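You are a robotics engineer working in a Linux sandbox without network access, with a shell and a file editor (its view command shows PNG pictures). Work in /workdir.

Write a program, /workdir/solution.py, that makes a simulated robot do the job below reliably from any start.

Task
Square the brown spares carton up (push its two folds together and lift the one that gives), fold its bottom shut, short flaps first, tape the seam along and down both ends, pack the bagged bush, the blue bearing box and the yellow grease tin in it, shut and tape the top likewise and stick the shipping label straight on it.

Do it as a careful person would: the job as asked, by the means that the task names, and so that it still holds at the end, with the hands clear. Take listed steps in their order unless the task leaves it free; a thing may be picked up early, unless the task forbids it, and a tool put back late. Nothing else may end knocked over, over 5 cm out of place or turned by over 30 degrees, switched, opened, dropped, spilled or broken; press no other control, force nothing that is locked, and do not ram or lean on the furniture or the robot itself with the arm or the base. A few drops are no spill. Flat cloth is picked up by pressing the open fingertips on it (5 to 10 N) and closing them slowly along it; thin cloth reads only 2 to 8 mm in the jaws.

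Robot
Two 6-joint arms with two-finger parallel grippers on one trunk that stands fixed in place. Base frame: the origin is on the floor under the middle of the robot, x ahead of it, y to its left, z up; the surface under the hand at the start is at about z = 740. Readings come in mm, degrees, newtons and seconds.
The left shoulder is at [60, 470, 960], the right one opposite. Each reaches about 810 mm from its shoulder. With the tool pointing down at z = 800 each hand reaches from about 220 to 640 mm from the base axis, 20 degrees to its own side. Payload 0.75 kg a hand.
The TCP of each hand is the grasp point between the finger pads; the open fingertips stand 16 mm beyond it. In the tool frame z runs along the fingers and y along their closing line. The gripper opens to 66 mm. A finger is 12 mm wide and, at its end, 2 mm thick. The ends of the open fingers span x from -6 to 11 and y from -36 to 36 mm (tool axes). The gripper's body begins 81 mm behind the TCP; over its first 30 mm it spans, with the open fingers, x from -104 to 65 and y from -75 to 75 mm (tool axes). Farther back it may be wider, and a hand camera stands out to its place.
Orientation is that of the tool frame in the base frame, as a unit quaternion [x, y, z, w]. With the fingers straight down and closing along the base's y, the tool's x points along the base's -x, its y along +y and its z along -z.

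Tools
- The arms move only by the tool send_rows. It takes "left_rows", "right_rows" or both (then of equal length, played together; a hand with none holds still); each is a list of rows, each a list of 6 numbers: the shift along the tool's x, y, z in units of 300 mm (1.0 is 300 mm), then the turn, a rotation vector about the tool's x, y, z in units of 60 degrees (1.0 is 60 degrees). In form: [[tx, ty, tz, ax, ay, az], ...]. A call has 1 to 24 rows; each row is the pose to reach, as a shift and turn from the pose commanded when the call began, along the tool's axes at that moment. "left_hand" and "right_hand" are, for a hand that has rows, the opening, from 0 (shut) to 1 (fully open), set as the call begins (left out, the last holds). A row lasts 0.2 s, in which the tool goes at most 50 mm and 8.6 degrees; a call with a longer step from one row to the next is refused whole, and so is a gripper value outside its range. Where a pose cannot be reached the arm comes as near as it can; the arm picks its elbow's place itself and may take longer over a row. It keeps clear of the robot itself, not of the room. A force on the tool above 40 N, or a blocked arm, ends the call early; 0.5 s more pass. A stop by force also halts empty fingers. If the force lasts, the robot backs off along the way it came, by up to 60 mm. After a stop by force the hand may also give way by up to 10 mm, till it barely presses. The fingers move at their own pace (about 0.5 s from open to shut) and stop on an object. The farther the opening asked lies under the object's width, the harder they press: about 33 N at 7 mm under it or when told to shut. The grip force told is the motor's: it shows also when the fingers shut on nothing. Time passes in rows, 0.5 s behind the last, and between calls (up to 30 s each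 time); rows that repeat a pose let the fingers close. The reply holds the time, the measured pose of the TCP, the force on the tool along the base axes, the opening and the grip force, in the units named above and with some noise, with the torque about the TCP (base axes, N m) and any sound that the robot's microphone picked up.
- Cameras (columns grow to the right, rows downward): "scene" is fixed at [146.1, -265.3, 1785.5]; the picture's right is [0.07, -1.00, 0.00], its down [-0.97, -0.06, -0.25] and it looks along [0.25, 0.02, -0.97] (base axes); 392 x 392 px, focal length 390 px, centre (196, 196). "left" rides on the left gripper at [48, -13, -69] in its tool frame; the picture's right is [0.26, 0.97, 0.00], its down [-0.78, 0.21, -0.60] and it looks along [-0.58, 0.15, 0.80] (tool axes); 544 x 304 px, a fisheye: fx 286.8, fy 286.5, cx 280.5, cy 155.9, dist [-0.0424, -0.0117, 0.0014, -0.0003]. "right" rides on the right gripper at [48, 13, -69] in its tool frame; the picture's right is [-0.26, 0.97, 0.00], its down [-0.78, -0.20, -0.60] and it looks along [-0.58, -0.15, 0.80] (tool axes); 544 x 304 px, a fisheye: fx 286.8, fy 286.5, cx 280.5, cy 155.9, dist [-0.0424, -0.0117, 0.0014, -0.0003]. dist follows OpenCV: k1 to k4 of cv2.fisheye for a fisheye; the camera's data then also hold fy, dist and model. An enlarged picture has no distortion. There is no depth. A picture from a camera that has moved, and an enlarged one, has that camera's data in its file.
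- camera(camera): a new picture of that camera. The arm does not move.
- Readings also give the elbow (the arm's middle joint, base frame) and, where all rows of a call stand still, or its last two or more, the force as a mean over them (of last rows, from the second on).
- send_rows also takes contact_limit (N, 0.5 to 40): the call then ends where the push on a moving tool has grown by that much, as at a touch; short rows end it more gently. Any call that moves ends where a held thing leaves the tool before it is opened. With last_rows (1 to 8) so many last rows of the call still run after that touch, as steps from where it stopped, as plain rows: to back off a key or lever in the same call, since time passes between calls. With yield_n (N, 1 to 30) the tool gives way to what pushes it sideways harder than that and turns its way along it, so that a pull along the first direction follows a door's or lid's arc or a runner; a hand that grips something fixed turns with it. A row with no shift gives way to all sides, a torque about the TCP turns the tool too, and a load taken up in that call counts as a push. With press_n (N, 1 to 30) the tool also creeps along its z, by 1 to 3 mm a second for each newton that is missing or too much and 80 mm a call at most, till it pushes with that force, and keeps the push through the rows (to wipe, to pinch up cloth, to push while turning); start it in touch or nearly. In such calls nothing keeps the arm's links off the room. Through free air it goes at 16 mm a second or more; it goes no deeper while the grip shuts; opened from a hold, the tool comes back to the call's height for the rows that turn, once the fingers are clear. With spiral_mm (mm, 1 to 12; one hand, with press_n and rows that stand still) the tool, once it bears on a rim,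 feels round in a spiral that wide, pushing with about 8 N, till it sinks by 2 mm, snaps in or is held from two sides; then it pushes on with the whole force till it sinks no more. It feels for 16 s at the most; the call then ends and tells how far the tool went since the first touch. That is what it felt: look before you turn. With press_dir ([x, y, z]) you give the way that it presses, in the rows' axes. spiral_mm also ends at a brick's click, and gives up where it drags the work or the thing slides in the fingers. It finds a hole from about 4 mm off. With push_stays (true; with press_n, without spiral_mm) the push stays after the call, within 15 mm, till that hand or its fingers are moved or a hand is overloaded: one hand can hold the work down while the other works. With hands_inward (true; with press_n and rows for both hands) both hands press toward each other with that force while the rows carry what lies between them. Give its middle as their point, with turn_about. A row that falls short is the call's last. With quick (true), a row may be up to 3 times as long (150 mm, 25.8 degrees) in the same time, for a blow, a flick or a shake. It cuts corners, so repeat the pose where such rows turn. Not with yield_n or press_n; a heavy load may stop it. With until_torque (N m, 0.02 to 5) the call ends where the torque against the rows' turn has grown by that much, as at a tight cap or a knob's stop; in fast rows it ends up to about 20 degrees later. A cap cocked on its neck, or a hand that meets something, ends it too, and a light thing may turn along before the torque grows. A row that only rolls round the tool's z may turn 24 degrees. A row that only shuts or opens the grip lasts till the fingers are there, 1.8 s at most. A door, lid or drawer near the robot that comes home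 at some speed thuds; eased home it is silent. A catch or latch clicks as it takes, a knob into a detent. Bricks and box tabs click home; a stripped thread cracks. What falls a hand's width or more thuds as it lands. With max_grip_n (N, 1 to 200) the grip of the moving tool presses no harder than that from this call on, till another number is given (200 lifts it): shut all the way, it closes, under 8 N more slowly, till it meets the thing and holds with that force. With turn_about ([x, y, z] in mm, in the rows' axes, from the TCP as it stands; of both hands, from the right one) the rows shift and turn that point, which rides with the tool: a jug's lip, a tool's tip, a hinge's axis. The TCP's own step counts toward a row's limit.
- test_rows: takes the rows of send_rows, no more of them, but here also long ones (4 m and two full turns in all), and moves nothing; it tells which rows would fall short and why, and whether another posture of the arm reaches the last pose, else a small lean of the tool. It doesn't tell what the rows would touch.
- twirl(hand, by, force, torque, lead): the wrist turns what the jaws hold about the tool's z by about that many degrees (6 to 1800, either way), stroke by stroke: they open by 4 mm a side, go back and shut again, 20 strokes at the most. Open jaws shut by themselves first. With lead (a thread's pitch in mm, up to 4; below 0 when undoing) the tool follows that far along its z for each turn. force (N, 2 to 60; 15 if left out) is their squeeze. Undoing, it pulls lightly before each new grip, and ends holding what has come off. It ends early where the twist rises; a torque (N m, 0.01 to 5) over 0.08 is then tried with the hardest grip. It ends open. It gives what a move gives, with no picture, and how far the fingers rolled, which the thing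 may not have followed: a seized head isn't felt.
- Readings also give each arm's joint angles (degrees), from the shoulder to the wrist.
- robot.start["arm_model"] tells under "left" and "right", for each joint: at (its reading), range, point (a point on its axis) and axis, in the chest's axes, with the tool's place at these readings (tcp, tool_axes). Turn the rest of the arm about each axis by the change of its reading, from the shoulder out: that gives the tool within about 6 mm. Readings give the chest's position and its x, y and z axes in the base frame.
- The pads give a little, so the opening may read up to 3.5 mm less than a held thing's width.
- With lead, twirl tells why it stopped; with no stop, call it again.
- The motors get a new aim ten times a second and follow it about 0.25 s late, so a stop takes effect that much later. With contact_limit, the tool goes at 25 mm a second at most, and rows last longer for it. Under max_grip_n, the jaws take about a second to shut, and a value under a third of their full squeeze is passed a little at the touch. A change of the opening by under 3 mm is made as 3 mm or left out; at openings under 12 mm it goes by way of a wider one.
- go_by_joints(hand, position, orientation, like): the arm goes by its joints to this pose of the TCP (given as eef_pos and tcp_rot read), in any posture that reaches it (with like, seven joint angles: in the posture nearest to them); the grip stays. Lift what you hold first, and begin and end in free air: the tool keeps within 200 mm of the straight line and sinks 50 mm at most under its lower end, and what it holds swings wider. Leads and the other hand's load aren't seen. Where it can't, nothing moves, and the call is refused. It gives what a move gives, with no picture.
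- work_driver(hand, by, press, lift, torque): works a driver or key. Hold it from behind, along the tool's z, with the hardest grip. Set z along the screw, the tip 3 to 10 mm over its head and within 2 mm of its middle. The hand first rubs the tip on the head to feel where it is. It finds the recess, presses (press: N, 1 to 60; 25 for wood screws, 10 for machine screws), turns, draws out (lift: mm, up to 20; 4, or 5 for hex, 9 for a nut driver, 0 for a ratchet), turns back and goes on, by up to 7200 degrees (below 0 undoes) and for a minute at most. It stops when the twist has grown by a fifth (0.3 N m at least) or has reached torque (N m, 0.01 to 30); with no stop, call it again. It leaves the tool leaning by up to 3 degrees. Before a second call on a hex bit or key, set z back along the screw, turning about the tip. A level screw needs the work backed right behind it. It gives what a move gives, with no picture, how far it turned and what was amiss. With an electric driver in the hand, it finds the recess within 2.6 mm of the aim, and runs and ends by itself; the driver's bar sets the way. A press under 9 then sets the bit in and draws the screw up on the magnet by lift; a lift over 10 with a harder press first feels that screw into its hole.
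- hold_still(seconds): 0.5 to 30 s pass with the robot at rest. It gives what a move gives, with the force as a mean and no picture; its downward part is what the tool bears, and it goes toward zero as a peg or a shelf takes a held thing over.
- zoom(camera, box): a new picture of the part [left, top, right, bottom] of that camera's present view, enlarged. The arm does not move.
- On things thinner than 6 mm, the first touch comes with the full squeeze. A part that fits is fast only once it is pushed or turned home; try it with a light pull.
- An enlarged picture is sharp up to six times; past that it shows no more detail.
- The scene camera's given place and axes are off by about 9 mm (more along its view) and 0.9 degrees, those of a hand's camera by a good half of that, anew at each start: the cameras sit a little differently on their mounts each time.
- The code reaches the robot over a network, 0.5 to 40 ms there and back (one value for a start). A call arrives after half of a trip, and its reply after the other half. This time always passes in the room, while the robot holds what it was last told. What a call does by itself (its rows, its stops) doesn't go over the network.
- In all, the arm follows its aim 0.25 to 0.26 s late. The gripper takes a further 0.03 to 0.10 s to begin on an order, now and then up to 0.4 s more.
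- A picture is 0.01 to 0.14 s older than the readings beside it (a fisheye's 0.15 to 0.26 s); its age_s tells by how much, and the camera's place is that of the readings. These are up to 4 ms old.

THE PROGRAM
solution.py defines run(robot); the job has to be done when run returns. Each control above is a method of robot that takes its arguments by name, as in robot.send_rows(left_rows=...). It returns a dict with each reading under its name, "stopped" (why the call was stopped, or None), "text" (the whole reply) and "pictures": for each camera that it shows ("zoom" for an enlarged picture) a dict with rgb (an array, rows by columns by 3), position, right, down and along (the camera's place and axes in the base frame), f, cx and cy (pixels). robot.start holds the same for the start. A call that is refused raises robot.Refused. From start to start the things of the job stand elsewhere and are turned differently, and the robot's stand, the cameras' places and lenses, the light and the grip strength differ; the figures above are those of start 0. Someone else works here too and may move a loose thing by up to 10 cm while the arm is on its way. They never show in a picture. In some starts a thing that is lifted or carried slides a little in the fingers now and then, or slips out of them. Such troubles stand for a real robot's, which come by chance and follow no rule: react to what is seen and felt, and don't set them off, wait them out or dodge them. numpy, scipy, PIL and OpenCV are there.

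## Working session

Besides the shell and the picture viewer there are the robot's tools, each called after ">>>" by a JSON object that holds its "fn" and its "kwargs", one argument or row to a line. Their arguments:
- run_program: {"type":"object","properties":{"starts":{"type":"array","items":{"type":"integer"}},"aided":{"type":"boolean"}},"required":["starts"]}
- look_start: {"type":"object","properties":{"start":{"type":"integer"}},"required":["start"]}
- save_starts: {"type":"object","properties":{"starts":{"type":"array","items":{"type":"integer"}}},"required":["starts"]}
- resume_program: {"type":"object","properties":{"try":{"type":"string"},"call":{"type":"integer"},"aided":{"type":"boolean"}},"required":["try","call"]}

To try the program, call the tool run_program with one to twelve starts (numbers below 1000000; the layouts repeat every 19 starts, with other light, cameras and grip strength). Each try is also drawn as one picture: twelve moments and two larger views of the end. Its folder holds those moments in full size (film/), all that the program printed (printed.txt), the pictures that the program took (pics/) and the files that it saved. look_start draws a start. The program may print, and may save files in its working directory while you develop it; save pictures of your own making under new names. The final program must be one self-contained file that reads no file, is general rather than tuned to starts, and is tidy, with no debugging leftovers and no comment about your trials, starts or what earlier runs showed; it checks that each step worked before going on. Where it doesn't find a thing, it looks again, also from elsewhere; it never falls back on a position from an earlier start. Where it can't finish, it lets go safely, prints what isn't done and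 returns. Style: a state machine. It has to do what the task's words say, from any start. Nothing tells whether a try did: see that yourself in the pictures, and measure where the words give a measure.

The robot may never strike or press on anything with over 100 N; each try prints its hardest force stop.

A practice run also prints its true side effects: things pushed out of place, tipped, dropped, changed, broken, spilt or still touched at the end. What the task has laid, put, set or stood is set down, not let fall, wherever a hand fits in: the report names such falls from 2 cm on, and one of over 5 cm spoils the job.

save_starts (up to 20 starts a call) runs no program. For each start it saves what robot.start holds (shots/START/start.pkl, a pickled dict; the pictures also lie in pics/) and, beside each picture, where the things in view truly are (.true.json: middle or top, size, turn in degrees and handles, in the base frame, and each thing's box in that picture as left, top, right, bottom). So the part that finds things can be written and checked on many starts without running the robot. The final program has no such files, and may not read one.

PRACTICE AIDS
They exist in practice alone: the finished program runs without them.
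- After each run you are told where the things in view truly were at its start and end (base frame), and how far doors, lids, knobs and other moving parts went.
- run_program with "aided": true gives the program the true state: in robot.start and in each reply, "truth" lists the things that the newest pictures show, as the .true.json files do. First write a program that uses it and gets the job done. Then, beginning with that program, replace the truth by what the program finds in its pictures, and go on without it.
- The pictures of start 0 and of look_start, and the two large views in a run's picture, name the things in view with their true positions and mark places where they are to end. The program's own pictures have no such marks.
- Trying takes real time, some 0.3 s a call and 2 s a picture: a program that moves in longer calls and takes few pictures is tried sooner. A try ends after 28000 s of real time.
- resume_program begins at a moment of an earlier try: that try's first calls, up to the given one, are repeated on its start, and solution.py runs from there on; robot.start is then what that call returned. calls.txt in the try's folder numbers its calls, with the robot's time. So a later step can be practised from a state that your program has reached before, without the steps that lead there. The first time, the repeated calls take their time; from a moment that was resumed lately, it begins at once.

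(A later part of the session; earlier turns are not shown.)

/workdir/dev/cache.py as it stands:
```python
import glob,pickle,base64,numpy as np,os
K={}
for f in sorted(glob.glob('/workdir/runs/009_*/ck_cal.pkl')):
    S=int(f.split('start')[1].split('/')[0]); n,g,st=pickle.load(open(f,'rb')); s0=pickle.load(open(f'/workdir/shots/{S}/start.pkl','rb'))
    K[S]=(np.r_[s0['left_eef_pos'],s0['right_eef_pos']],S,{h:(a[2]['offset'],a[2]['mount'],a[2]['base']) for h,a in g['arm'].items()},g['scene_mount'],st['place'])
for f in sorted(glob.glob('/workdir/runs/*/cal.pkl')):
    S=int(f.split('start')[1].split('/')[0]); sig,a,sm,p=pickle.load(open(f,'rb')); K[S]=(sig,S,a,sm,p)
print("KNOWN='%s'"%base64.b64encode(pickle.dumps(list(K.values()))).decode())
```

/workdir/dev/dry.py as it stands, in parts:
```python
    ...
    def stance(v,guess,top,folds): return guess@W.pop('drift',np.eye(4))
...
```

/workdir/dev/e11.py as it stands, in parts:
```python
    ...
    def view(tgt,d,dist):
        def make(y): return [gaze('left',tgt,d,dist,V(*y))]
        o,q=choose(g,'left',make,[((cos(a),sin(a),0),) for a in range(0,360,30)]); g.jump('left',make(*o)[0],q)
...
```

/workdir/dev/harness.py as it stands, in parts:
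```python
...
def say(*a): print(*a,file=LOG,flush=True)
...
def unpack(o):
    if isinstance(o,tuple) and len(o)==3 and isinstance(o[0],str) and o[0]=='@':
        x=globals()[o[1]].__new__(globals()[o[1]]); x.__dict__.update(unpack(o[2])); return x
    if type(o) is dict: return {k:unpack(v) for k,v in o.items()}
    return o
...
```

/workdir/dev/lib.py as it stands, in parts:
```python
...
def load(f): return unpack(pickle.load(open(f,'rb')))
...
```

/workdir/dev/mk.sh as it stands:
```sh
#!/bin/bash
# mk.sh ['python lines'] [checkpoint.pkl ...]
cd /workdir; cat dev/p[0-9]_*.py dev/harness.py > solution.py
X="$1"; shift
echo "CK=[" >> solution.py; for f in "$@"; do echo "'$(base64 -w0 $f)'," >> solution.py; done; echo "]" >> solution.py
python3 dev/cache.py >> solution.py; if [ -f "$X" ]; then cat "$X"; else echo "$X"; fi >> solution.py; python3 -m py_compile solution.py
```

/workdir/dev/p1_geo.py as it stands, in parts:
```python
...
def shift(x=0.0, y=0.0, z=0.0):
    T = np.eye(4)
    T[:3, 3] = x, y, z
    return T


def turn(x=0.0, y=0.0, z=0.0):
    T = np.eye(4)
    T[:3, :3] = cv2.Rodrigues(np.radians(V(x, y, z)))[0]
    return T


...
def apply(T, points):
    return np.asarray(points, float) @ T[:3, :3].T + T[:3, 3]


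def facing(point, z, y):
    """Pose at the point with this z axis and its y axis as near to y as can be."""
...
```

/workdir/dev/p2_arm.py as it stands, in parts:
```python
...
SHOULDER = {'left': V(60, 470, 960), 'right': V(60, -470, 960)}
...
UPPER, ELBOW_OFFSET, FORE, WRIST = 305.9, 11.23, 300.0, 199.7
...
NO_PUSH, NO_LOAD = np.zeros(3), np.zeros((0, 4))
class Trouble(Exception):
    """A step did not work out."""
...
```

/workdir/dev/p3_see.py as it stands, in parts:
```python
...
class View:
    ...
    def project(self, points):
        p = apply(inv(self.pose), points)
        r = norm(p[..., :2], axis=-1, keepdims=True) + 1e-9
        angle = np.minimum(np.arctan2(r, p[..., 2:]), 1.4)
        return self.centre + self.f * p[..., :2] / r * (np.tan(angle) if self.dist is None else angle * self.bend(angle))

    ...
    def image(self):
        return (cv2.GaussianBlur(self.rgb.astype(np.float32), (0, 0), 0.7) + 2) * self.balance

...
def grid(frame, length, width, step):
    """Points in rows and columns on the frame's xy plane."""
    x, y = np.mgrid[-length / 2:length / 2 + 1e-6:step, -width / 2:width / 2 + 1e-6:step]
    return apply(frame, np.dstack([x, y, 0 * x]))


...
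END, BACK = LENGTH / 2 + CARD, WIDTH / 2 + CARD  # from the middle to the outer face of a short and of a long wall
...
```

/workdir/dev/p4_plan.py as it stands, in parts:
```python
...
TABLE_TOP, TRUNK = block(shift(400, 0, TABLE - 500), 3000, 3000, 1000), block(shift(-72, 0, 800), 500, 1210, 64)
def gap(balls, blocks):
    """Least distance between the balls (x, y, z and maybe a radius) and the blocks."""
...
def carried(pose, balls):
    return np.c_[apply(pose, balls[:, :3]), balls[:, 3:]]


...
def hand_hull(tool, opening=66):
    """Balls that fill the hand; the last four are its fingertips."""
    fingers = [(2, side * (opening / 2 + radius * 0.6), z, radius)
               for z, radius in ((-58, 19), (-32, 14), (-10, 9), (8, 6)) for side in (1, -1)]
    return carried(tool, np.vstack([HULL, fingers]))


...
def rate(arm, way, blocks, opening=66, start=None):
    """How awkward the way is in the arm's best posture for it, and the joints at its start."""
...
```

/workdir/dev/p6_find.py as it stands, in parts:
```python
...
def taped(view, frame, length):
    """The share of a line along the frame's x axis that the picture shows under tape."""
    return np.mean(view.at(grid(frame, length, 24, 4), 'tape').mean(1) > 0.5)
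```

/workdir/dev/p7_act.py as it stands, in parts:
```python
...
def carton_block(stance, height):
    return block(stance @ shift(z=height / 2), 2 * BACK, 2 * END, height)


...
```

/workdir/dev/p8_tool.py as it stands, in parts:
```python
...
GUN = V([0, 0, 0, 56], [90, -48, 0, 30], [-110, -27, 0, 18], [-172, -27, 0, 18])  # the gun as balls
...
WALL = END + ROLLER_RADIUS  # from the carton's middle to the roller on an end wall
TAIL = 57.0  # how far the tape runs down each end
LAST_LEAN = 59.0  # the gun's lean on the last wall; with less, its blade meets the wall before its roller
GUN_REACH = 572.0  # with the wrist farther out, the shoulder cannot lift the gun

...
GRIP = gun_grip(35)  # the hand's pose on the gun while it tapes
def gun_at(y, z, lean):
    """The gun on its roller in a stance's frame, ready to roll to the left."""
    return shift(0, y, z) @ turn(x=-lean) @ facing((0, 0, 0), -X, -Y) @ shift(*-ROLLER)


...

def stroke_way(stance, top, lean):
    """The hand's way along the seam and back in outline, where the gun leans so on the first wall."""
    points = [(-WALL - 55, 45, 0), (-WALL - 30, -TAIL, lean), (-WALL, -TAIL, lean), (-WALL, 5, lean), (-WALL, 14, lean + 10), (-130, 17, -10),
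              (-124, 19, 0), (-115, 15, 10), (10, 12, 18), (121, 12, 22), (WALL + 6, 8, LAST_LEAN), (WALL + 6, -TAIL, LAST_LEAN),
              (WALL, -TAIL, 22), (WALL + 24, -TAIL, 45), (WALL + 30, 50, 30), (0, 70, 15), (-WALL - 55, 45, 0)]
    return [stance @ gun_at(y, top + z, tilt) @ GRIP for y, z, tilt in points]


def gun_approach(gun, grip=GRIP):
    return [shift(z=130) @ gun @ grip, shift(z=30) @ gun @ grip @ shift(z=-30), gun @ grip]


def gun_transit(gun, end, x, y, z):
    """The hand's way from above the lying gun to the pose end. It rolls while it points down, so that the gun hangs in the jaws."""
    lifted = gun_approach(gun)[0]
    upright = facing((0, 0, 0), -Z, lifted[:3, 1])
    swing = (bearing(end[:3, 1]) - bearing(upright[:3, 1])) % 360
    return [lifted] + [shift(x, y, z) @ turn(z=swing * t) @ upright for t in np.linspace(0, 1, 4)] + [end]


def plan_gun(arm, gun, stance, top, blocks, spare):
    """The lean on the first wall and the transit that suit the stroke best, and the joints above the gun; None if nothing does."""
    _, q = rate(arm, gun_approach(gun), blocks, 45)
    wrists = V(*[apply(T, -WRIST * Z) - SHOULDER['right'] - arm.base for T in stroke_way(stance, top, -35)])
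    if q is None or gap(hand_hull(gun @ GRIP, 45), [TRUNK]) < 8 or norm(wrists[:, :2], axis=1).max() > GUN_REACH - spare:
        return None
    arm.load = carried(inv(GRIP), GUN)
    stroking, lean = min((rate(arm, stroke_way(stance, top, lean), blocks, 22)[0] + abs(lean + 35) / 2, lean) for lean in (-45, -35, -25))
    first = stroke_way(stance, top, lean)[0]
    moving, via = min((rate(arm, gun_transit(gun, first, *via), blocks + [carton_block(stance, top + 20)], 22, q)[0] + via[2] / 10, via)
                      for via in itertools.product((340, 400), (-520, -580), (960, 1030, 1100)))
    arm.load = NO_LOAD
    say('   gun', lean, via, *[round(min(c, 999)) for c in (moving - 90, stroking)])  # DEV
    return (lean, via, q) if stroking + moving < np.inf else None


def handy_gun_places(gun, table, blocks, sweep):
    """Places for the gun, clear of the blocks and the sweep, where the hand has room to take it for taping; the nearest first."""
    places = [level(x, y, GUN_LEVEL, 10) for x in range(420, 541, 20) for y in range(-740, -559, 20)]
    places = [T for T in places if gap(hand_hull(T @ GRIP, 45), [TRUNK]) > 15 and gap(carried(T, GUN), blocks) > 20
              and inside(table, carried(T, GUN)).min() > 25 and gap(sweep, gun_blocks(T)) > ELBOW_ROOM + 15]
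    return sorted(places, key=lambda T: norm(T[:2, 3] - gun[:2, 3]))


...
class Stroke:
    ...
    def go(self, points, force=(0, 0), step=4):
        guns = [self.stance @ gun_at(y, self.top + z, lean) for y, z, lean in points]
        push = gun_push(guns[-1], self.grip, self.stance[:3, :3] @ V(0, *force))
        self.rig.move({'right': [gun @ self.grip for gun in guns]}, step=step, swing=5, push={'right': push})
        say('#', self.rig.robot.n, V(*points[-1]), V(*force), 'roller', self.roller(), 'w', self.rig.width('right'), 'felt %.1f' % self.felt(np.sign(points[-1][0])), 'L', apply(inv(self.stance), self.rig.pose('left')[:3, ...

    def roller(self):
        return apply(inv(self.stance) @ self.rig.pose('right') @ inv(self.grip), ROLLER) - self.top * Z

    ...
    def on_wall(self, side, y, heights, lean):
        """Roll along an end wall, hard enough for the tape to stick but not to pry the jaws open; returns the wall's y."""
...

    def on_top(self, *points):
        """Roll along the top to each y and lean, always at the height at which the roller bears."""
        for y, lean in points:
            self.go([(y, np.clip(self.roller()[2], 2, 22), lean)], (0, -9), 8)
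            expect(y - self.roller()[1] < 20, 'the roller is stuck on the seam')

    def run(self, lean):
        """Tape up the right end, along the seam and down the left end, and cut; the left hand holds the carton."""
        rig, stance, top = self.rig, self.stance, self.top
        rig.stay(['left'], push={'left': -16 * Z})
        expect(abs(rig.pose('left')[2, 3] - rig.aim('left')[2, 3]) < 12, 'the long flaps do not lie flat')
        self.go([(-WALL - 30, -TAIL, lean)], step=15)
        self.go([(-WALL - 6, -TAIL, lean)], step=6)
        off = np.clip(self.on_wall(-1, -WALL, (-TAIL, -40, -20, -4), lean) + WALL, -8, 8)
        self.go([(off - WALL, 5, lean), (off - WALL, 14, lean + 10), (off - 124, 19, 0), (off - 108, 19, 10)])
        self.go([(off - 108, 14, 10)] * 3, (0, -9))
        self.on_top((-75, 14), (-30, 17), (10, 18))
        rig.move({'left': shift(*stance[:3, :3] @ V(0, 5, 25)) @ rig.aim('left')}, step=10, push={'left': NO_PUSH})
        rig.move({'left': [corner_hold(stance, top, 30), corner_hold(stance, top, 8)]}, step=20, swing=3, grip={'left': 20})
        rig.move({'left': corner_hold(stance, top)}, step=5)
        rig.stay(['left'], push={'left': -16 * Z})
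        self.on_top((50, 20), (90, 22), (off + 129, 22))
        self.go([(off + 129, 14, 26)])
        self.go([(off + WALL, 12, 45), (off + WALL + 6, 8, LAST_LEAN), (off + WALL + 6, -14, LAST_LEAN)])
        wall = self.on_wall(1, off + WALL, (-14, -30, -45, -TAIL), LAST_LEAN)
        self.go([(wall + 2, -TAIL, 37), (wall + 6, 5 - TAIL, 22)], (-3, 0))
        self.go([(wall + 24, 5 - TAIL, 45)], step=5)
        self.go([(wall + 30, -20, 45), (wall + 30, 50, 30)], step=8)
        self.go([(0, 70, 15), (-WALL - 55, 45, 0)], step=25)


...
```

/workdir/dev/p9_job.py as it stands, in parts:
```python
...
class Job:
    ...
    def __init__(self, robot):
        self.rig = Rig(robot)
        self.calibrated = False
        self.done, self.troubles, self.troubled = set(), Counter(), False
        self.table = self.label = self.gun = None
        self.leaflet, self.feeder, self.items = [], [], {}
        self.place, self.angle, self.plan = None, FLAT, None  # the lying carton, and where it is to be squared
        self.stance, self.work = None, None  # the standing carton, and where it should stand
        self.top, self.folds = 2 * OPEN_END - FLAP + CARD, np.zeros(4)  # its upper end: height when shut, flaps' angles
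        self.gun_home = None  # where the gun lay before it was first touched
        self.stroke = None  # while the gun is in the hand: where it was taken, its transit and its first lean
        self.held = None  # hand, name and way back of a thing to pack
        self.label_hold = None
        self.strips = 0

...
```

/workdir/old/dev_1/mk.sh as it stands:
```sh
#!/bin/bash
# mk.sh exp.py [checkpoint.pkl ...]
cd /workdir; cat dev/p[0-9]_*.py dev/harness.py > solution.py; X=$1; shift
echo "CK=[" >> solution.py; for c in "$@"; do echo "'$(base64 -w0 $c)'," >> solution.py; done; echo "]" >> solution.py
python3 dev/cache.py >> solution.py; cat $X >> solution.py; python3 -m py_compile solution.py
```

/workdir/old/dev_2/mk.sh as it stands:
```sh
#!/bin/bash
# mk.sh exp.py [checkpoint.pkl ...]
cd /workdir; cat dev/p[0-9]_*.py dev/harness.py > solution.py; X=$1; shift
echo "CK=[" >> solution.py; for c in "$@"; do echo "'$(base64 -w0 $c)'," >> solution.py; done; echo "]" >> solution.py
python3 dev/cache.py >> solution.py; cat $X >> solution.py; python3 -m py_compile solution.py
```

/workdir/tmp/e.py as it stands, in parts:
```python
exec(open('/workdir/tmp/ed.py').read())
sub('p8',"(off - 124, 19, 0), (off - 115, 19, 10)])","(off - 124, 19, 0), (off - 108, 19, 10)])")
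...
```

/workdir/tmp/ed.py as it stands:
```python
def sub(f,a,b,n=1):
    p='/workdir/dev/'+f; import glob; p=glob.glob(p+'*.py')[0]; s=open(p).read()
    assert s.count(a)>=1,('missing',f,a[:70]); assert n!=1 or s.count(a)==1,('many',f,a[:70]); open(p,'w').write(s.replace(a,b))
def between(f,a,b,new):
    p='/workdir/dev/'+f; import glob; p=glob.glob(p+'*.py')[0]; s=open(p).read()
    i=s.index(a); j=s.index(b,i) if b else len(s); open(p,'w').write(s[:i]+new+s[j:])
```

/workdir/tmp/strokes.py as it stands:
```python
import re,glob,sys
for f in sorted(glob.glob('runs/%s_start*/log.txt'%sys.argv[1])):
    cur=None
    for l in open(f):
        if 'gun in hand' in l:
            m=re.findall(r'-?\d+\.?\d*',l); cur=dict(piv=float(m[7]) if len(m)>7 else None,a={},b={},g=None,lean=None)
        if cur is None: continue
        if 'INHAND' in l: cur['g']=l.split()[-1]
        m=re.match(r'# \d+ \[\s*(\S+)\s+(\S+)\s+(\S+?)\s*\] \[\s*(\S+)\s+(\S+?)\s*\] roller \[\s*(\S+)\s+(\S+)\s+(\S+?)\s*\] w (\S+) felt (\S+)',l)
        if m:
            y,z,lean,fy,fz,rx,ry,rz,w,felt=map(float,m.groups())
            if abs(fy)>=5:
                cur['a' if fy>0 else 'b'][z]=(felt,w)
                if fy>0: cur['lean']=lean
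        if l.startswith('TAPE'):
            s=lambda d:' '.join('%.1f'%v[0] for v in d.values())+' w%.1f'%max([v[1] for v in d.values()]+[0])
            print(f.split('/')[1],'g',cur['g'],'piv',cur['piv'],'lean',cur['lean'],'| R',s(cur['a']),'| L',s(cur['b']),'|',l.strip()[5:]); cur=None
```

```bash
cd /workdir && cp -r dev old/dev_5 && cat > tmp/e2.py <<'E'
exec(open('/workdir/tmp/ed.py').read())
sub('p8',"""LAST_LEAN = 59.0  # the gun's lean on the last wall; with less, its blade meets the wall before its roller
""","""# The steeper the gun points at a wall, the less it pries the jaws open. Under 59 degrees, its blade meets the last wall first.
FIRST_LEAN, LAST_LEANS = -50.0, (71, 67, 63, 59)
""")
between('p8','def stroke_way','def gun_approach','''def stroke_way(stance, top, lean):
    """The hand's way along the seam and back in outline, where the gun leans so on the last wall."""
    points = [(-WALL - 55, 45, 0), (-WALL - 30, -TAIL, FIRST_LEAN), (-WALL, -TAIL, FIRST_LEAN), (-WALL, 5, FIRST_LEAN), (-WALL, 14, -30),
              (-124, 19, 0), (-115, 15, 10), (10, 12, 18), (121, 12, 22), (WALL + 6, 8, lean), (WALL + 6, -TAIL, lean),
              (WALL, -TAIL, 22), (WALL + 24, -TAIL, 45), (WALL + 30, 50, 30), (0, 70, 15), (-WALL - 55, 45, 0)]
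    return [stance @ gun_at(y, top + z, tilt) @ GRIP for y, z, tilt in points]


''')
between('p8','def plan_gun','def handy_gun_places','''def plan_gun(arm, gun, stance, top, blocks, spare):
    """The lean on the last wall and the transit that suit the stroke best, and the joints above the gun; None if nothing does."""
    def workable(lean):
        way = stroke_way(stance, top, lean)
        reach = max(norm((apply(T, -WRIST * Z) - SHOULDER['right'] - arm.base)[:2]) for T in way)
        return reach < GUN_REACH - (spare if lean == LAST_LEANS[-1] else 12) and rate(arm, way, blocks, 22)[1] is not None

    _, q = rate(arm, gun_approach(gun), blocks, 45)
    if q is None or gap(hand_hull(gun @ GRIP, 45), [TRUNK]) < 8:
        return None
    arm.load = carried(inv(GRIP), GUN)
    lean, first = next(filter(workable, LAST_LEANS), None), stroke_way(stance, top, 0)[0]
    cost, via = min((rate(arm, gun_transit(gun, first, *via), blocks + [carton_block(stance, top + 20)], 22, q)[0] + via[2] / 10, via)
                    for via in itertools.product((340, 400), (-520, -580), (960, 1030, 1100)))
    arm.load = NO_LOAD
    say('   gun', lean, via, round(min(cost - 90, 999)))  # DEV
    return (lean, via, q) if lean and cost < np.inf else None


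''')
between('p8','    def on_top','    def run','''    def on_top(self, *points):
        """Roll along the top to each y and lean, always at the height at which the roller bears; hop over what holds it up."""
        for y, lean in points:
            for _ in range(3):
                self.go([(y, np.clip(self.roller()[2], 2, 22), lean)], (0, -9), 8)
                _, held, height = self.roller()
                if y - held < 18:
                    break
                self.go([(held, height + 12, lean), (held + 12, height + 12, lean)])
                self.go([(held + 12, height + 2, lean)] * 2, (1, -9))
            else:
                raise Trouble('the roller is stuck on the seam')

''')
sub('p8',"""        self.go([(-WALL - 30, -TAIL, lean)], step=15)
        self.go([(-WALL - 6, -TAIL, lean)], step=6)
        off = np.clip(self.on_wall(-1, -WALL, (-TAIL, -40, -20, -4), lean) + WALL, -8, 8)
        self.go([(off - WALL, 5, lean), (off - WALL, 14, lean + 10), (off - 124, 19, 0), (off - 108, 19, 10)])
        self.go([(off - 108, 14, 10)] * 3, (0, -9))
""","""        self.go([(-WALL - 30, -TAIL, FIRST_LEAN)], step=15)
        self.go([(-WALL - 6, -TAIL, FIRST_LEAN)], step=6)
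        off = np.clip(self.on_wall(-1, -WALL, (-TAIL, -40, -20, -4), FIRST_LEAN) + WALL, -8, 8)
        self.go([(off - WALL, 5, FIRST_LEAN), (off - WALL, 14, -30), (off - 124, 19, 0), (off - 104, 19, 10)])
        self.go([(off - 104, 14, 10)] * 3, (1, -9))
""")
sub('p8',"(off + WALL + 6, 8, LAST_LEAN), (off + WALL + 6, -14, LAST_LEAN)]","(off + WALL + 6, 8, lean), (off + WALL + 6, -14, lean)]")
sub('p8',"(-14, -30, -45, -TAIL), LAST_LEAN)","(-14, -30, -45, -TAIL), lean)")
sub('p9',"its transit and its first lean","its transit and its lean on the last wall")
E
python3 tmp/e2.py; ls runs/073_start8 | grep ck_ | sed -n '12,22p' | tr '\n' ' '; dev/mk.sh "STOP_AT=lambda job,name: name in('turn_over','restore_gun')" runs/073_start8/ck_250_take_gun.pkl
```

```text
ck_197_fold_shorts.pkl ck_207_crease_shorts.pkl ck_219_crease_shorts.pkl ck_227_ready_gun.pkl ck_232_fold_longs.pkl ck_250_take_gun.pkl ck_263_tape.pkl ck_300_return_gun.pkl ck_312_check_tape.pkl ck_322_turn_over.pkl ck_337_pack.pkl 
```

>>> {"fn": "resume_program", "kwargs": {
  "try": "073_start8",
  "call": 250,
  "aided": true
}}

```text
start 8: the program ran to its end; ended at 551 s after 75 calls; force stops 0; side effects: none; picture: runs/074_start8/film.png
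truly, at the start (base frame, mm): brown spares carton middle [355.0, -274.0, 742.0], turned -77.0 degrees; bagged bush middle [329.0, 3.0, 760.0], turned -66.0 degrees; brown spares carton inside top [311.0, -284.0, 828.0], turned -77.0 degrees; blue bearing box middle [396.0, -95.0, 751.0], turned 105.0 degrees; yellow grease tin middle [284.0, 150.0, 755.0], turned -85.0 degrees; shipping label middle [486.0, 5.0, 815.0], turned -97.0 degrees; brown spares carton back wall middle [392.0, -440.0, 752.0], turned to 178.0 degrees (shut 90.0, open 0.0); brown spares carton back bottom flap middle [300.0, -460.0, 752.0], turned to 0.0 degrees (shut 90.0, open 0.0); brown spares carton back top flap middle [483.0, -419.0, 752.0], turned to 0.0 degrees (shut 90.0, open 0.0); brown spares carton left wall middle [347.0, -240.0, 749.0], turned to 2.0 degrees (shut 90.0, open 0.0); brown spares carton front bottom flap middle [263.0, -294.0, 742.0], turned to 0.0 degrees (shut 90.0, open 0.0); brown spares carton front top flap middle [446.0, -253.0, 742.0], turned to 0.0 degrees (shut 90.0, open 0.0); brown spares carton left bottom flap middle [259.0, -259.0, 749.0], turned to 0.0 degrees (shut 90.0, open 0.0); brown spares carton left top flap middle [435.0, -220.0, 749.0], turned to 0.0 degrees (shut 90.0, open 0.0); label feeder middle [512.0, 1.0, 777.0], turned -97.0 degrees; red tape gun middle [445.0, -677.0, 769.0], turned 24.0 degrees
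truly, at the end (base frame, mm): brown spares carton middle [284.0, -230.0, 876.0], turned -54.0 degrees; bagged bush middle [282.0, 45.0, 760.0], turned -81.0 degrees; brown spares carton inside top [354.0, -179.0, 921.0], turned -54.0 degrees; blue bearing box middle [378.0, 78.0, 751.0], turned 14.0 degrees; yellow grease tin middle [284.0, 150.0, 755.0], turned -85.0 degrees; shipping label middle [486.0, 5.0, 815.0], turned -97.0 degrees; brown spares carton right wall middle [428.0, -279.0, 876.0], turned to 87.9 degrees (shut 90.0, open 0.0); brown spares carton left wall middle [284.0, -83.0, 876.0], turned to 87.9 degrees (shut 90.0, open 0.0); brown spares carton left bottom flap middle [308.0, -118.0, 922.0], turned to 91.1 degrees (shut 90.0, open 0.0); brown spares carton right bottom flap middle [403.0, -244.0, 922.0], turned to 91.3 degrees (shut 90.0, open 0.0); brown spares carton right top flap middle [427.0, -279.0, 787.0], turned to 0.0 degrees (shut 90.0, open 0.0); brown spares carton front bottom flap middle [319.0, -204.0, 927.0], turned to 90.1 degrees (shut 90.0, open 0.0); brown spares carton left top flap middle [284.0, -83.0, 787.0], turned to 0.0 degrees (shut 90.0, open 0.0); brown spares carton back bottom flap middle [393.0, -158.0, 927.0], turned to 90.3 degrees (shut 90.0, open 0.0); brown spares carton back wall middle [427.0, -132.0, 876.0], turned to 92.1 degrees (shut 90.0, open 0.0); brown spares carton front top flap middle [284.0, -229.0, 783.0], turned to 1.0 degrees (shut 90.0, open 0.0)
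truly, parts that move: brown spares carton back wall turns from 90 (shut) to 0 (open) degrees: 178 at the start, 45 to 178 on the way, 92.1 at the end; brown spares carton back bottom flap turns from 90 (shut) to 0 (open) degrees: 0 at the start, -1.5 to 90.3 on the way, 90.3 at the end; brown spares carton back top flap turns from 90 (shut) to 0 (open) degrees: 0 at the start, 0 to 2.8 on the way, 0.5 at the end; brown spares carton left wall turns from 90 (shut) to 0 (open) degrees: 2 at the start, 2 to 135 on the way, 87.9 at the end; brown spares carton front bottom flap turns from 90 (shut) to 0 (open) degrees: 0 at the start, -1.4 to 90.3 on the way, 90.1 at the end; brown spares carton front top flap turns from 90 (shut) to 0 (open) degrees: 0 at the start, -0.1 to 1.6 on the way, 1 at the end; brown spares carton left bottom flap turns from 90 (shut) to 0 (open) degrees: 0 at the start, 0 to 172 on the way, 91.1 at the end; brown spares carton left top flap turns from 90 (shut) to 0 (open) degrees: 0 at the start, 0 to 0 on the way, 0 at the end
Not done: pack the bagged bush; pack the blue bearing box; pack the yellow grease tin; shut and tape its top; stick the label on
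```

```bash
cd /workdir && python3 tmp/strokes.py 074; grep -E "^# [0-9]|gun |TAPE|STOP|SLID|TROUBLE" runs/074_start8/log.txt | cut -c1-130
```

```text
074_start8 g 20.8 piv 11.7 lean -50.0 | R 5.3 4.3 4.5 3.9 w23.5 | L 4.3 3.9 4.5 4.2 w23.1 | [100. 100. 100.]
resumed take_gun 250 511.9
== take_gun #250 t 0
   gun 71 (400, -520, 960) 38
   gun in hand: roller [  0.9  -3.7 -34.1] [-4.   0.8  1.1 -0.4 11.7 -2.1]
# 270 [-165.7  -57.   -50. ] [0. 0.] roller [  -0.2 -165.5  -56.7] w 21.8 felt 0.1 L [  1.  93. 205.]
# 271 [-141.7  -57.   -50. ] [0. 0.] roller [  -1.6 -140.5  -57.7] w 21.8 felt -0.1 L [  1.  93. 205.]
# 272 [-135.7  -57.   -50. ] [5. 0.] roller [  -2.2 -137.6  -57.9] w 21.8 felt 3.6 L [  1.  93. 205.]
# 273 [-135.7  -57.   -50. ] [7.1 0. ] roller [  -3.2 -135.6  -56.3] w 22.4 felt 5.3 L [  1.  93. 206.]
# 274 [-135.7  -40.   -50. ] [7.1 0. ] roller [  -2.9 -130.3  -38.9] w 23.5 felt 4.3 L [  2.  93. 205.]
# 275 [-135.7  -20.   -50. ] [7.1 0. ] roller [  -2.2 -130.   -19.5] w 23.5 felt 4.5 L [  2.  93. 205.]
# 276 [-135.7   -4.   -50. ] [7.1 0. ] roller [  -1.5 -129.6   -2.4] w 23.5 felt 3.9 L [  2.  93. 205.]
# 279 [-109.5   19.    10. ] [0. 0.] roller [   0.9 -109.7   21.2] w 21.8 felt -0.1 L [  2.  93. 205.]
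# 280 [-109.5   14.    10. ] [ 1. -9.] roller [  -3.1 -108.5   13. ] w 21.8 felt 0.7 L [  2.  93. 205.]
# 281 [-75.  13.  14.] [ 0. -9.] roller [ -5.5 -79.7  12.4] w 21.8 felt 1.7 L [  2.  93. 205.]
# 282 [-30.   12.4  17. ] [ 0. -9.] roller [ -1.1 -36.8  12.5] w 21.8 felt 2.3 L [  2.  93. 205.]
# 283 [10.  12.5 18. ] [ 0. -9.] roller [-0.1  1.2 12.6] w 21.8 felt -2.8 L [  2.  93. 205.]
# 288 [50.  12.4 20. ] [ 0. -9.] roller [ 0.2 42.5 11.9] w 21.8 felt -2.6 L [ 68.  94. 204.]
# 289 [90.  11.9 22. ] [ 0. -9.] roller [-0.8 84.1 12.2] w 21.8 felt -3.2 L [ 68.  94. 204.]
# 290 [123.5  12.2  22. ] [ 0. -9.] roller [ -0.6 115.3  12. ] w 21.8 felt -3.0 L [ 68.  94. 204.]
# 291 [123.5  14.   26. ] [0. 0.] roller [ -1.2 123.6  14.1] w 21.8 felt 0.1 L [ 68.  94. 204.]
# 293 [136.2 -14.   71. ] [0. 0.] roller [ -3.2 141.3 -11.7] w 21.8 felt 0.3 L [ 68.  94. 205.]
# 294 [130.2 -14.   71. ] [-5.  0.] roller [ -1.5 133.1 -15.2] w 23.1 felt 4.3 L [ 68.  94. 205.]
# 295 [130.2 -30.   71. ] [-5.  0.] roller [ -3.4 132.2 -24.8] w 23.1 felt 3.9 L [ 68.  94. 205.]
# 296 [130.2 -45.   71. ] [-5.  0.] roller [ -2.2 131.5 -42.3] w 23.1 felt 4.5 L [ 68.  94. 205.]
# 297 [130.2 -57.   71. ] [-5.  0.] roller [ -1.8 131.5 -53.4] w 23.1 felt 4.2 L [ 68.  94. 205.]
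# 299 [143.5 -52.   22. ] [-3.  0.] roller [  0.9 138.4 -47.8] w 23.5 felt 0.8 L [ 68.  94. 204.]
# 300 [161.5 -52.   45. ] [0. 0.] roller [ -2.  162.3 -51.3] w 23.5 felt -0.3 L [ 68.  94. 204.]
# 301 [167.5  50.   30. ] [0. 0.] roller [  0.4 167.1  48.9] w 23.5 felt -0.1 L [ 68.  95. 204.]
# 302 [-190.7   45.     0. ] [0. 0.] roller [   0.7 -191.1   45.7] w 23.5 felt 0.1 L [ 68.  95. 204.]
   gun after [-2.2 -2.4 -2.2  2.6  3.8 -1.5]
== return_gun #303 t 514
TAPE [100. 100. 100.]
```

```bash
cd /workdir && sed -n 1,150p dev/p3_see.py; cat dev/lib.py | head -40
```

```text
# ---------------------------------------------------------------- pictures

LENS = {hand: facing(V(47.8, 12.8 * s, -69.4), V(-0.578, -0.153 * s, 0.802), V(-0.775, -0.206 * s, -0.597))
        for hand, s in SIGN.items()}
SIGHT = {hand: unit(LENS[hand][:3, 2] + V(0.25, 0, 0.1)) for hand in HANDS}  # where the fingers hide least


def remount(on_tool, mount):
    return shift(*(on_tool[:3, 3] + mount[:3])) @ turn(*mount[3:]) @ shift(*-on_tool[:3, 3]) @ on_tool


def opened(mask, size=3):
    return cv2.morphologyEx(mask.astype(np.uint8), cv2.MORPH_OPEN, np.ones((size, size), np.uint8)) > 0


def grown(mask, size):
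    return cv2.dilate(mask.astype(np.uint8), np.ones((size, size), np.uint8)) > 0


def crossings(score, where, most):
    """Some of the sub-pixel places at which the score changes its sign."""
    found = []
    for axis in (0, 1):
        after = np.roll(score, -1, axis)
        hit = where & (score * after < 0)
        hit[-1, :] = hit[:, -1] = False
        y, x = np.nonzero(hit)
        t = score[hit] / (score[hit] - after[hit])
        found.append(np.c_[x + t * axis, y + t * (1 - axis)] + 0.5)
    return np.random.default_rng(0).permutation(np.vstack(found))[:most]


def tint(rgb):
    """Factors for red, green and blue that make the green mat in this picture grey."""
    image = cv2.blur(rgb.astype(np.float32), (3, 3)).reshape(-1, 3) + 2
    red, _, blue = np.log(image / image[:, 1:2]).T
    mat = (red < -0.17) & (red > -0.55) & (blue < -0.05) & (blue > -0.45) & (image[:, 1] > 45)
    return np.exp(-V(np.median(red[mat]), 0, np.median(blue[mat]))) if mat.sum() > 500 else V(1.38, 1, 1.23)


# least and most red, least and most blue (as logs of their ratio to green), least brightness; all against the mat
COLOURS = {'mat': (-0.16, 0.13, -0.2, 0.16, 0.25), 'card': (0.4, 0.78, -0.4, 0.0, 0.3), 'tape': (0.56, 0.98, -1.9, -0.4, 0.25),
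           'red': (1.0, 3, -0.4, 0.5, 0.1), 'yellow': (0.2, 0.56, -4, -0.35, 1.0), 'blue': (-1.5, 0.2, 0.42, 2, 0.2),
           'pale': (0.16, 0.45, 0.04, 0.33, 0.8), 'white': (0.16, 0.45, 0.0, 0.33, 1.2)}


class View:
    """A picture with its camera."""

    def __init__(self, data, balance=1.0):
        self.rgb, self.balance = data['rgb'], balance
        self.pose = shift(*data['position'])
        self.pose[:3, :3] = Rotation.from_matrix(np.column_stack([data[k] for k in ('right', 'down', 'along')])).as_matrix()
        self.f = V(data['f'], data.get('fy', data['f']))
        self.centre = V(data['cx'], data['cy'])
        self.dist = data.get('dist')

    def bend(self, angle):
        return 1 + sum(k * angle ** (2 * i + 2) for i, k in enumerate(self.dist))

    def project(self, points):
        p = apply(inv(self.pose), points)
        r = norm(p[..., :2], axis=-1, keepdims=True) + 1e-9
        angle = np.minimum(np.arctan2(r, p[..., 2:]), 1.4)
        return self.centre + self.f * p[..., :2] / r * (np.tan(angle) if self.dist is None else angle * self.bend(angle))

    def rays(self, pixels):
        """Unit directions of pixels in the camera's own axes."""
        xy = (np.asarray(pixels, float) - self.centre) / self.f
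        r = norm(xy, axis=-1, keepdims=True) + 1e-9
        angle = np.arctan(r)
        if self.dist is not None:
            for _ in range(9):
                angle = r / self.bend(np.minimum(angle, 1.4))
        return np.concatenate([xy / r * np.sin(angle), np.cos(angle)], -1)

    @cached_property
    def image(self):
        return (cv2.GaussianBlur(self.rgb.astype(np.float32), (0, 0), 0.7) + 2) * self.balance

    @cached_property
    def masks(self):
        level = self.image[..., 1]
        red, blue = np.log(self.image[..., 0] / level), np.log(self.image[..., 2] / level)
        hues = {name: (red > c[0]) & (red < c[1]) & (blue > c[2]) & (blue < c[3]) for name, c in COLOURS.items()}
        table = (hues['mat'] | hues['card']) & (level > 30)
        usual = np.median(level[table]) if table.mean() > 0.03 else 110
        masks = {name: hue & (level > COLOURS[name][4] * usual) for name, hue in hues.items()}
        return dict(masks, bright=(level > 0.6 * usual) & ~masks['mat'] & ~masks['card'])

    def mask(self, *colours):
        return np.any([self.masks[name] for name in colours], axis=0)

    def at(self, points, *colours):
        """How much the picture has these colours where the points appear; without colours, whether they appear."""
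        u = (self.project(points) - 0.5).reshape(-1, 2)
        mask = self.mask(*colours) if colours else self.rgb.max(2) > 3
        return ndimage.map_coordinates(mask.astype(np.float32), u.T[::-1], order=1).reshape(np.shape(points)[:-1])

    def outline(self, colours, ground=(), most=300):
        """Rays to the places where these colours meet those of the ground, or any other."""
        thing = opened(self.mask(*colours))
        ground = opened(self.mask(*ground)) if ground else ~ndimage.binary_fill_holes(thing)
        thing, ground = (cv2.GaussianBlur(mask.astype(np.float32), (0, 0), 1.5) for mask in (thing, ground))
        return self.rays(crossings(thing - ground, (thing > 0.08) & (ground > 0.08), most))

    def card_outline(self, most=400):
        """Rays to the places where card meets the mat."""
        near = grown(opened(self.mask('card')), 7) & grown(opened(self.mask('mat')), 7)
        return self.rays(crossings(self.image[..., 0] - 1.33 * self.image[..., 1], near, most))

    def misses(self, rays, pose, quads):
        """Pixels by which each ray misses the outline of the quads at this pose."""
        return outside(rays, apply(inv(self.pose) @ pose, quads)) * self.f[0]


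def grid(frame, length, width, step):
    """Points in rows and columns on the frame's xy plane."""
    x, y = np.mgrid[-length / 2:length / 2 + 1e-6:step, -width / 2:width / 2 + 1e-6:step]
    return apply(frame, np.dstack([x, y, 0 * x]))


def patches(mask):
    """The mask's connected parts, the largest first."""
    labels, count = ndimage.label(mask)
    return [labels == i + 1 for i in np.argsort(-np.bincount(labels.ravel())[1:])[:8]]


def rectangle(points):
    """Middle, size and turn (within 45 degrees) of the least rectangle round points in a plane."""
    middle, size, yaw = cv2.minAreaRect(points[:, :2].astype(np.float32))
    return V(*middle), V(*size)[::1 if abs(wrap(yaw, 180)) <= 45 else -1], wrap(yaw, 90)


def outside(rays, quads):
    """Angle by which each ray from the origin misses the union of the quads; below 0 inside."""
    normals = np.cross(quads, np.roll(quads, -1, 1))
    normals /= norm(normals, axis=2, keepdims=True) + 1e-12
    middle = quads.mean(1)
    middle /= norm(middle, axis=1, keepdims=True)
    normals *= -np.sign(np.einsum('qed,qd->qe', normals, middle))[..., None]
    by_edges = (rays @ normals.reshape(-1, 3).T).reshape(len(rays), len(quads), 4).max(2)
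    spread = np.arccos(np.einsum('qed,qd->qe', quads / norm(quads, axis=2, keepdims=True), middle).min(1).clip(-1, 1))
    return np.maximum(by_edges, np.arccos((rays @ middle.T).clip(-1, 1)) - spread).min(1)


def slopes(function, x, step=1e-3):
    value = function(x)
    return value, np.column_stack([(function(x + d) - value) / step for d in step * np.eye(len(x))])
import glob,pickle,json,time,os,sys
for f in sorted(glob.glob('/workdir/dev/p[0-9]_*.py')): exec(compile(open(f).read(),f,'exec'))
np.set_printoptions(precision=1, suppress=True, linewidth=200)
say=print
h_=open('/workdir/dev/harness.py').read(); exec(h_[h_.index('def pack'):h_.index('def save')])
def load(f): return unpack(pickle.load(open(f,'rb')))
def truth(s):
    T={}
    for c in ('left','right','scene'): T.update({t['name']:t for t in json.load(open(f'/workdir/shots/{s}/pics/000_{c}.true.json'))['things']})
    return T
def trueplace(T):
    for n,off in (('left wall',V(0,35)),('back wall',V(0,-170))):
        t=T.get('brown spares carton '+n)
        if t:
            yaw=bearing(-V(*t['axis'])); return V(*(V(*t['centre'][:2])-turn(z=yaw)[:2,:2]@off),yaw)
def ortho(v,z,x0,x1,y0,y1,k=3,T=np.eye(4)):
    xs=np.arange(x0,x1,1/k); ys=np.arange(y1,y0,-1/k)
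    P=np.stack([*np.meshgrid(xs,ys),np.full((len(ys),len(xs)),z)],-1)
    u=v.project(apply(T,P)).astype(np.float32)-0.5
    im=cv2.remap(v.rgb[:,:,::-1],u[...,0],u[...,1],cv2.INTER_CUBIC).copy()
    for x in range(int(np.ceil(x0/20))*20,x1,20):
        cv2.line(im,(int((x-x0)*k),0),(int((x-x0)*k),8),(255,255,255)); cv2.putText(im,str(x),(int((x-x0)*k)-10,20),0,0.33,(255,255,255))
        for y in range(int(np.ceil(y0/20))*20,y1,20):
            cv2.circle(im,(int((x-x0)*k),int((y1-y)*k)),1,(255,255,255),-1)
    for y in range(int(np.ceil(y0/20))*20,y1,20): cv2.putText(im,str(y),(0,int((y1-y)*k)+4),0,0.33,(255,255,255))
    return im
def why(arm,way,blocks,opening=66):
    way=dense(way); out=[]
    for first in inverse(arm.hand,way[0]):
        path=[first]
        for i,T in enumerate(way):
            q=arm.solve(T,path[-1],-90)
            if q is None: out.append('reach@%d/%d'%(i,len(way))); break
            path.append(q)
        else:
            path=np.array(path[1:]); G=np.array([[gap(hull(arm,q,opening)[len(arm.load):-4],[TABLE_TOP])]+[gap(hull(arm,q,opening),[b]) for b in [TRUNK]+blocks] for q in path]); i,j=np.unravel_index(G.argmin(),G.shape)
            m=np.minimum(path-LIMITS[:,0],LIMITS[:,1]-path); a,b=np.unravel_index(m.argmin(),m.shape)
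            out.append('room %.0f(b%d@%d/%d) jolt %.0f@%d marg %.0f(q%d@%d) q5 %.0f q3 %.0f'%(G.min(),j,i,len(way),np.abs(np.diff(path,axis=0)).max(initial=0),np.abs(np.diff(path,axis=0)).max(1,initial=0).argmax() if len(path)>1 else 0,m.min(),b+1,a,np.abs(path[:,4]).min(),path[:,2].min()))
    return ' | '.join(out) or 'reach@0'
```

```bash
cd /workdir && cat > tmp/e3.py <<'E'
exec(open('/workdir/dev/lib.py').read())
def yellowness(view,points):
    u=(view.project(points)-0.5).reshape(-1,2)
    return ndimage.map_coordinates(np.log(view.image[...,0]/view.image[...,2]),u.T[::-1],order=1).reshape(points.shape[:-1])
for d in sorted(glob.glob('runs/07[034]_start*')):
    cks=sorted(glob.glob(d+'/ck_*.pkl'),key=lambda f:int(f.split('ck_')[1].split('_')[0]))
    for i,f in enumerate(cks[:-1]):
        if 'check_tape' not in f: continue
        n0,p,_=pickle.load(open(f,'rb')); n1,p1,_=pickle.load(open(cks[i+1],'rb')); job=unpack(p1); top=unpack(p).top
        fs=sorted([g for g in glob.glob(d+'/seam*.pkl')+glob.glob(d+'/wall*.pkl') if n0<=int(g.split('/')[-1][4:-4])<=n1],key=lambda g:int(g.split('/')[-1][4:-4]))
        if len(fs)<3: continue
        frames=[(job.stance@shift(z=top)@turn(z=90),2*END-12)]+[(job.stance@facing((0,s*END,top-25),s*Y,X),40) for s in (1,-1)]
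        out=[]
        for g,(fr,L) in zip(fs,frames):
            v=load(g); P=grid(fr,L,120,4); y=yellowness(v,P)
            c=np.median(y[:,12:19],axis=1); s=np.median(np.c_[y[:,:5],y[:,-5:]],axis=1)
            out.append('%3.0f c%.2f s%.2f d[%.2f %.2f %.2f]'%(100*taped(v,fr,L),np.median(c),np.median(s),*np.percentile(c-s,[10,50,90])))
        print(d[5:],n0,' | '.join(out))
E
python3 tmp/e3.py
```

```text
070_start0 229 100 c1.33 s0.65 d[0.60 0.68 0.70] | 100 c1.52 s0.71 d[0.77 0.81 0.87] | 100 c1.21 s0.76 d[0.41 0.45 0.53]
070_start0 420   0 c0.70 s0.67 d[-1.09 0.03 0.04] |   0 c0.72 s0.71 d[-0.00 0.01 0.02] |   0 c0.77 s0.77 d[-0.01 -0.01 0.01]
070_start0 522 100 c1.32 s0.65 d[0.60 0.67 0.70] | 100 c1.60 s0.71 d[0.86 0.89 0.93] | 100 c1.51 s0.77 d[0.72 0.74 0.76]
070_start13 212   0 c0.70 s0.67 d[-0.30 0.03 0.04] |   0 c0.75 s0.75 d[-0.01 -0.00 0.01] |   0 c0.75 s0.75 d[-0.00 0.00 0.01]
070_start13 364   0 c0.71 s0.67 d[-0.47 0.04 0.05] |   0 c0.70 s0.70 d[-0.01 -0.00 0.01] |   0 c0.78 s0.77 d[-0.00 0.00 0.01]
070_start3 200   0 c0.71 s0.67 d[-0.66 0.03 0.04] |   0 c0.72 s0.73 d[-0.01 0.00 0.01] |   0 c0.77 s0.76 d[-0.00 0.00 0.01]
070_start5 228 100 c1.44 s0.68 d[0.74 0.76 0.78] | 100 c1.35 s0.71 d[0.64 0.66 0.70] | 100 c1.33 s0.78 d[0.52 0.54 0.66]
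070_start5 473 100 c1.44 s0.68 d[0.72 0.76 0.77] | 100 c1.54 s0.71 d[0.82 0.84 0.85] | 100 c1.56 s0.79 d[0.77 0.79 0.85]
070_start7 250 100 c1.34 s0.66 d[0.64 0.68 0.72] | 100 c1.39 s0.71 d[0.67 0.68 0.76] | 100 c1.32 s0.77 d[0.53 0.55 0.63]
070_start7 463 100 c1.33 s0.66 d[0.63 0.67 0.71] | 100 c1.50 s0.70 d[0.79 0.80 0.81] | 100 c1.55 s0.77 d[0.73 0.78 0.81]
073_start1 283 100 c1.38 s0.68 d[0.69 0.70 0.73] |  91 c1.51 s0.71 d[0.67 0.82 0.83] | 100 c1.20 s0.74 d[0.43 0.47 0.52]
073_start11 242 100 c1.34 s0.67 d[0.66 0.66 0.67] | 100 c1.38 s0.73 d[0.63 0.66 0.67] | 100 c1.18 s0.77 d[0.37 0.43 0.50]
073_start11 477 100 c1.34 s0.67 d[0.64 0.67 0.68] | 100 c1.56 s0.72 d[0.81 0.84 0.88] | 100 c1.44 s0.75 d[0.65 0.69 0.71]
073_start16 283 100 c1.42 s0.69 d[0.70 0.73 0.75] | 100 c1.36 s0.70 d[0.62 0.66 0.72] | 100 c1.24 s0.77 d[0.46 0.47 0.51]
073_start17 271 100 c1.32 s0.67 d[0.60 0.65 0.67] | 100 c1.57 s0.73 d[0.83 0.85 0.90] |  91 c1.23 s0.75 d[0.45 0.48 0.55]
073_start17 512 100 c1.33 s0.67 d[0.60 0.66 0.67] | 100 c1.68 s0.72 d[0.93 0.96 0.98] |  91 c1.42 s0.74 d[0.66 0.68 0.71]
073_start2 284 100 c1.43 s0.69 d[0.73 0.74 0.76] | 100 c1.69 s0.71 d[0.96 0.99 1.03] | 100 c1.14 s0.74 d[0.38 0.40 0.43]
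073_start4 266 100 c1.43 s0.69 d[0.69 0.75 0.77] | 100 c1.29 s0.69 d[0.58 0.60 0.69] | 100 c1.30 s0.79 d[0.50 0.52 0.56]
073_start4 526  17 c0.68 s0.69 d[-0.02 -0.01 0.77] |   0 c0.69 s0.69 d[-0.00 0.00 0.00] | 100 c1.52 s0.78 d[0.68 0.76 0.79]
073_start4 635 100 c1.42 s0.69 d[0.69 0.73 0.77] | 100 c1.50 s0.69 d[0.79 0.81 0.82] | 100 c1.46 s0.77 d[0.62 0.71 0.73]
073_start6 224   0 c0.70 s0.70 d[-0.36 -0.01 0.00] |   0 c0.73 s0.72 d[0.01 0.01 0.02] |   0 c0.77 s0.77 d[-0.01 0.00 0.01]
073_start6 333 100 c1.40 s0.69 d[0.68 0.71 0.72] |  91 c1.44 s0.71 d[0.62 0.75 0.78] | 100 c1.28 s0.77 d[0.47 0.52 0.56]
073_start6 563   8 c0.68 s0.69 d[-0.02 -0.01 -0.00] |   0 c0.71 s0.71 d[-0.00 0.00 0.01] | 100 c1.49 s0.77 d[0.70 0.73 0.76]
073_start6 658 100 c1.40 s0.69 d[0.68 0.70 0.71] | 100 c1.58 s0.71 d[0.85 0.87 0.90] | 100 c1.46 s0.76 d[0.69 0.71 0.74]
073_start8 312 100 c1.29 s0.66 d[0.61 0.62 0.65] |   0 c0.70 s0.70 d[-0.01 0.00 0.01] |   0 c0.75 s0.75 d[-0.00 0.00 0.01]
073_start9 238 100 c1.33 s0.66 d[0.66 0.67 0.70] | 100 c1.58 s0.69 d[0.88 0.89 0.93] |  18 c1.09 s0.77 d[0.32 0.32 0.35]
073_start9 480   0 c0.71 s0.67 d[-0.99 0.04 0.05] |   0 c0.69 s0.69 d[0.00 0.01 0.01] |   0 c0.74 s0.75 d[-0.02 -0.00 0.00]
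073_start9 587 100 c1.34 s0.66 d[0.67 0.68 0.69] | 100 c1.59 s0.69 d[0.87 0.89 0.93] | 100 c1.37 s0.75 d[0.60 0.62 0.67]
074_start8 315 100 c1.28 s0.66 d[0.61 0.62 0.65] | 100 c1.50 s0.70 d[0.78 0.80 0.82] | 100 c1.17 s0.76 d[0.40 0.42 0.47]
```

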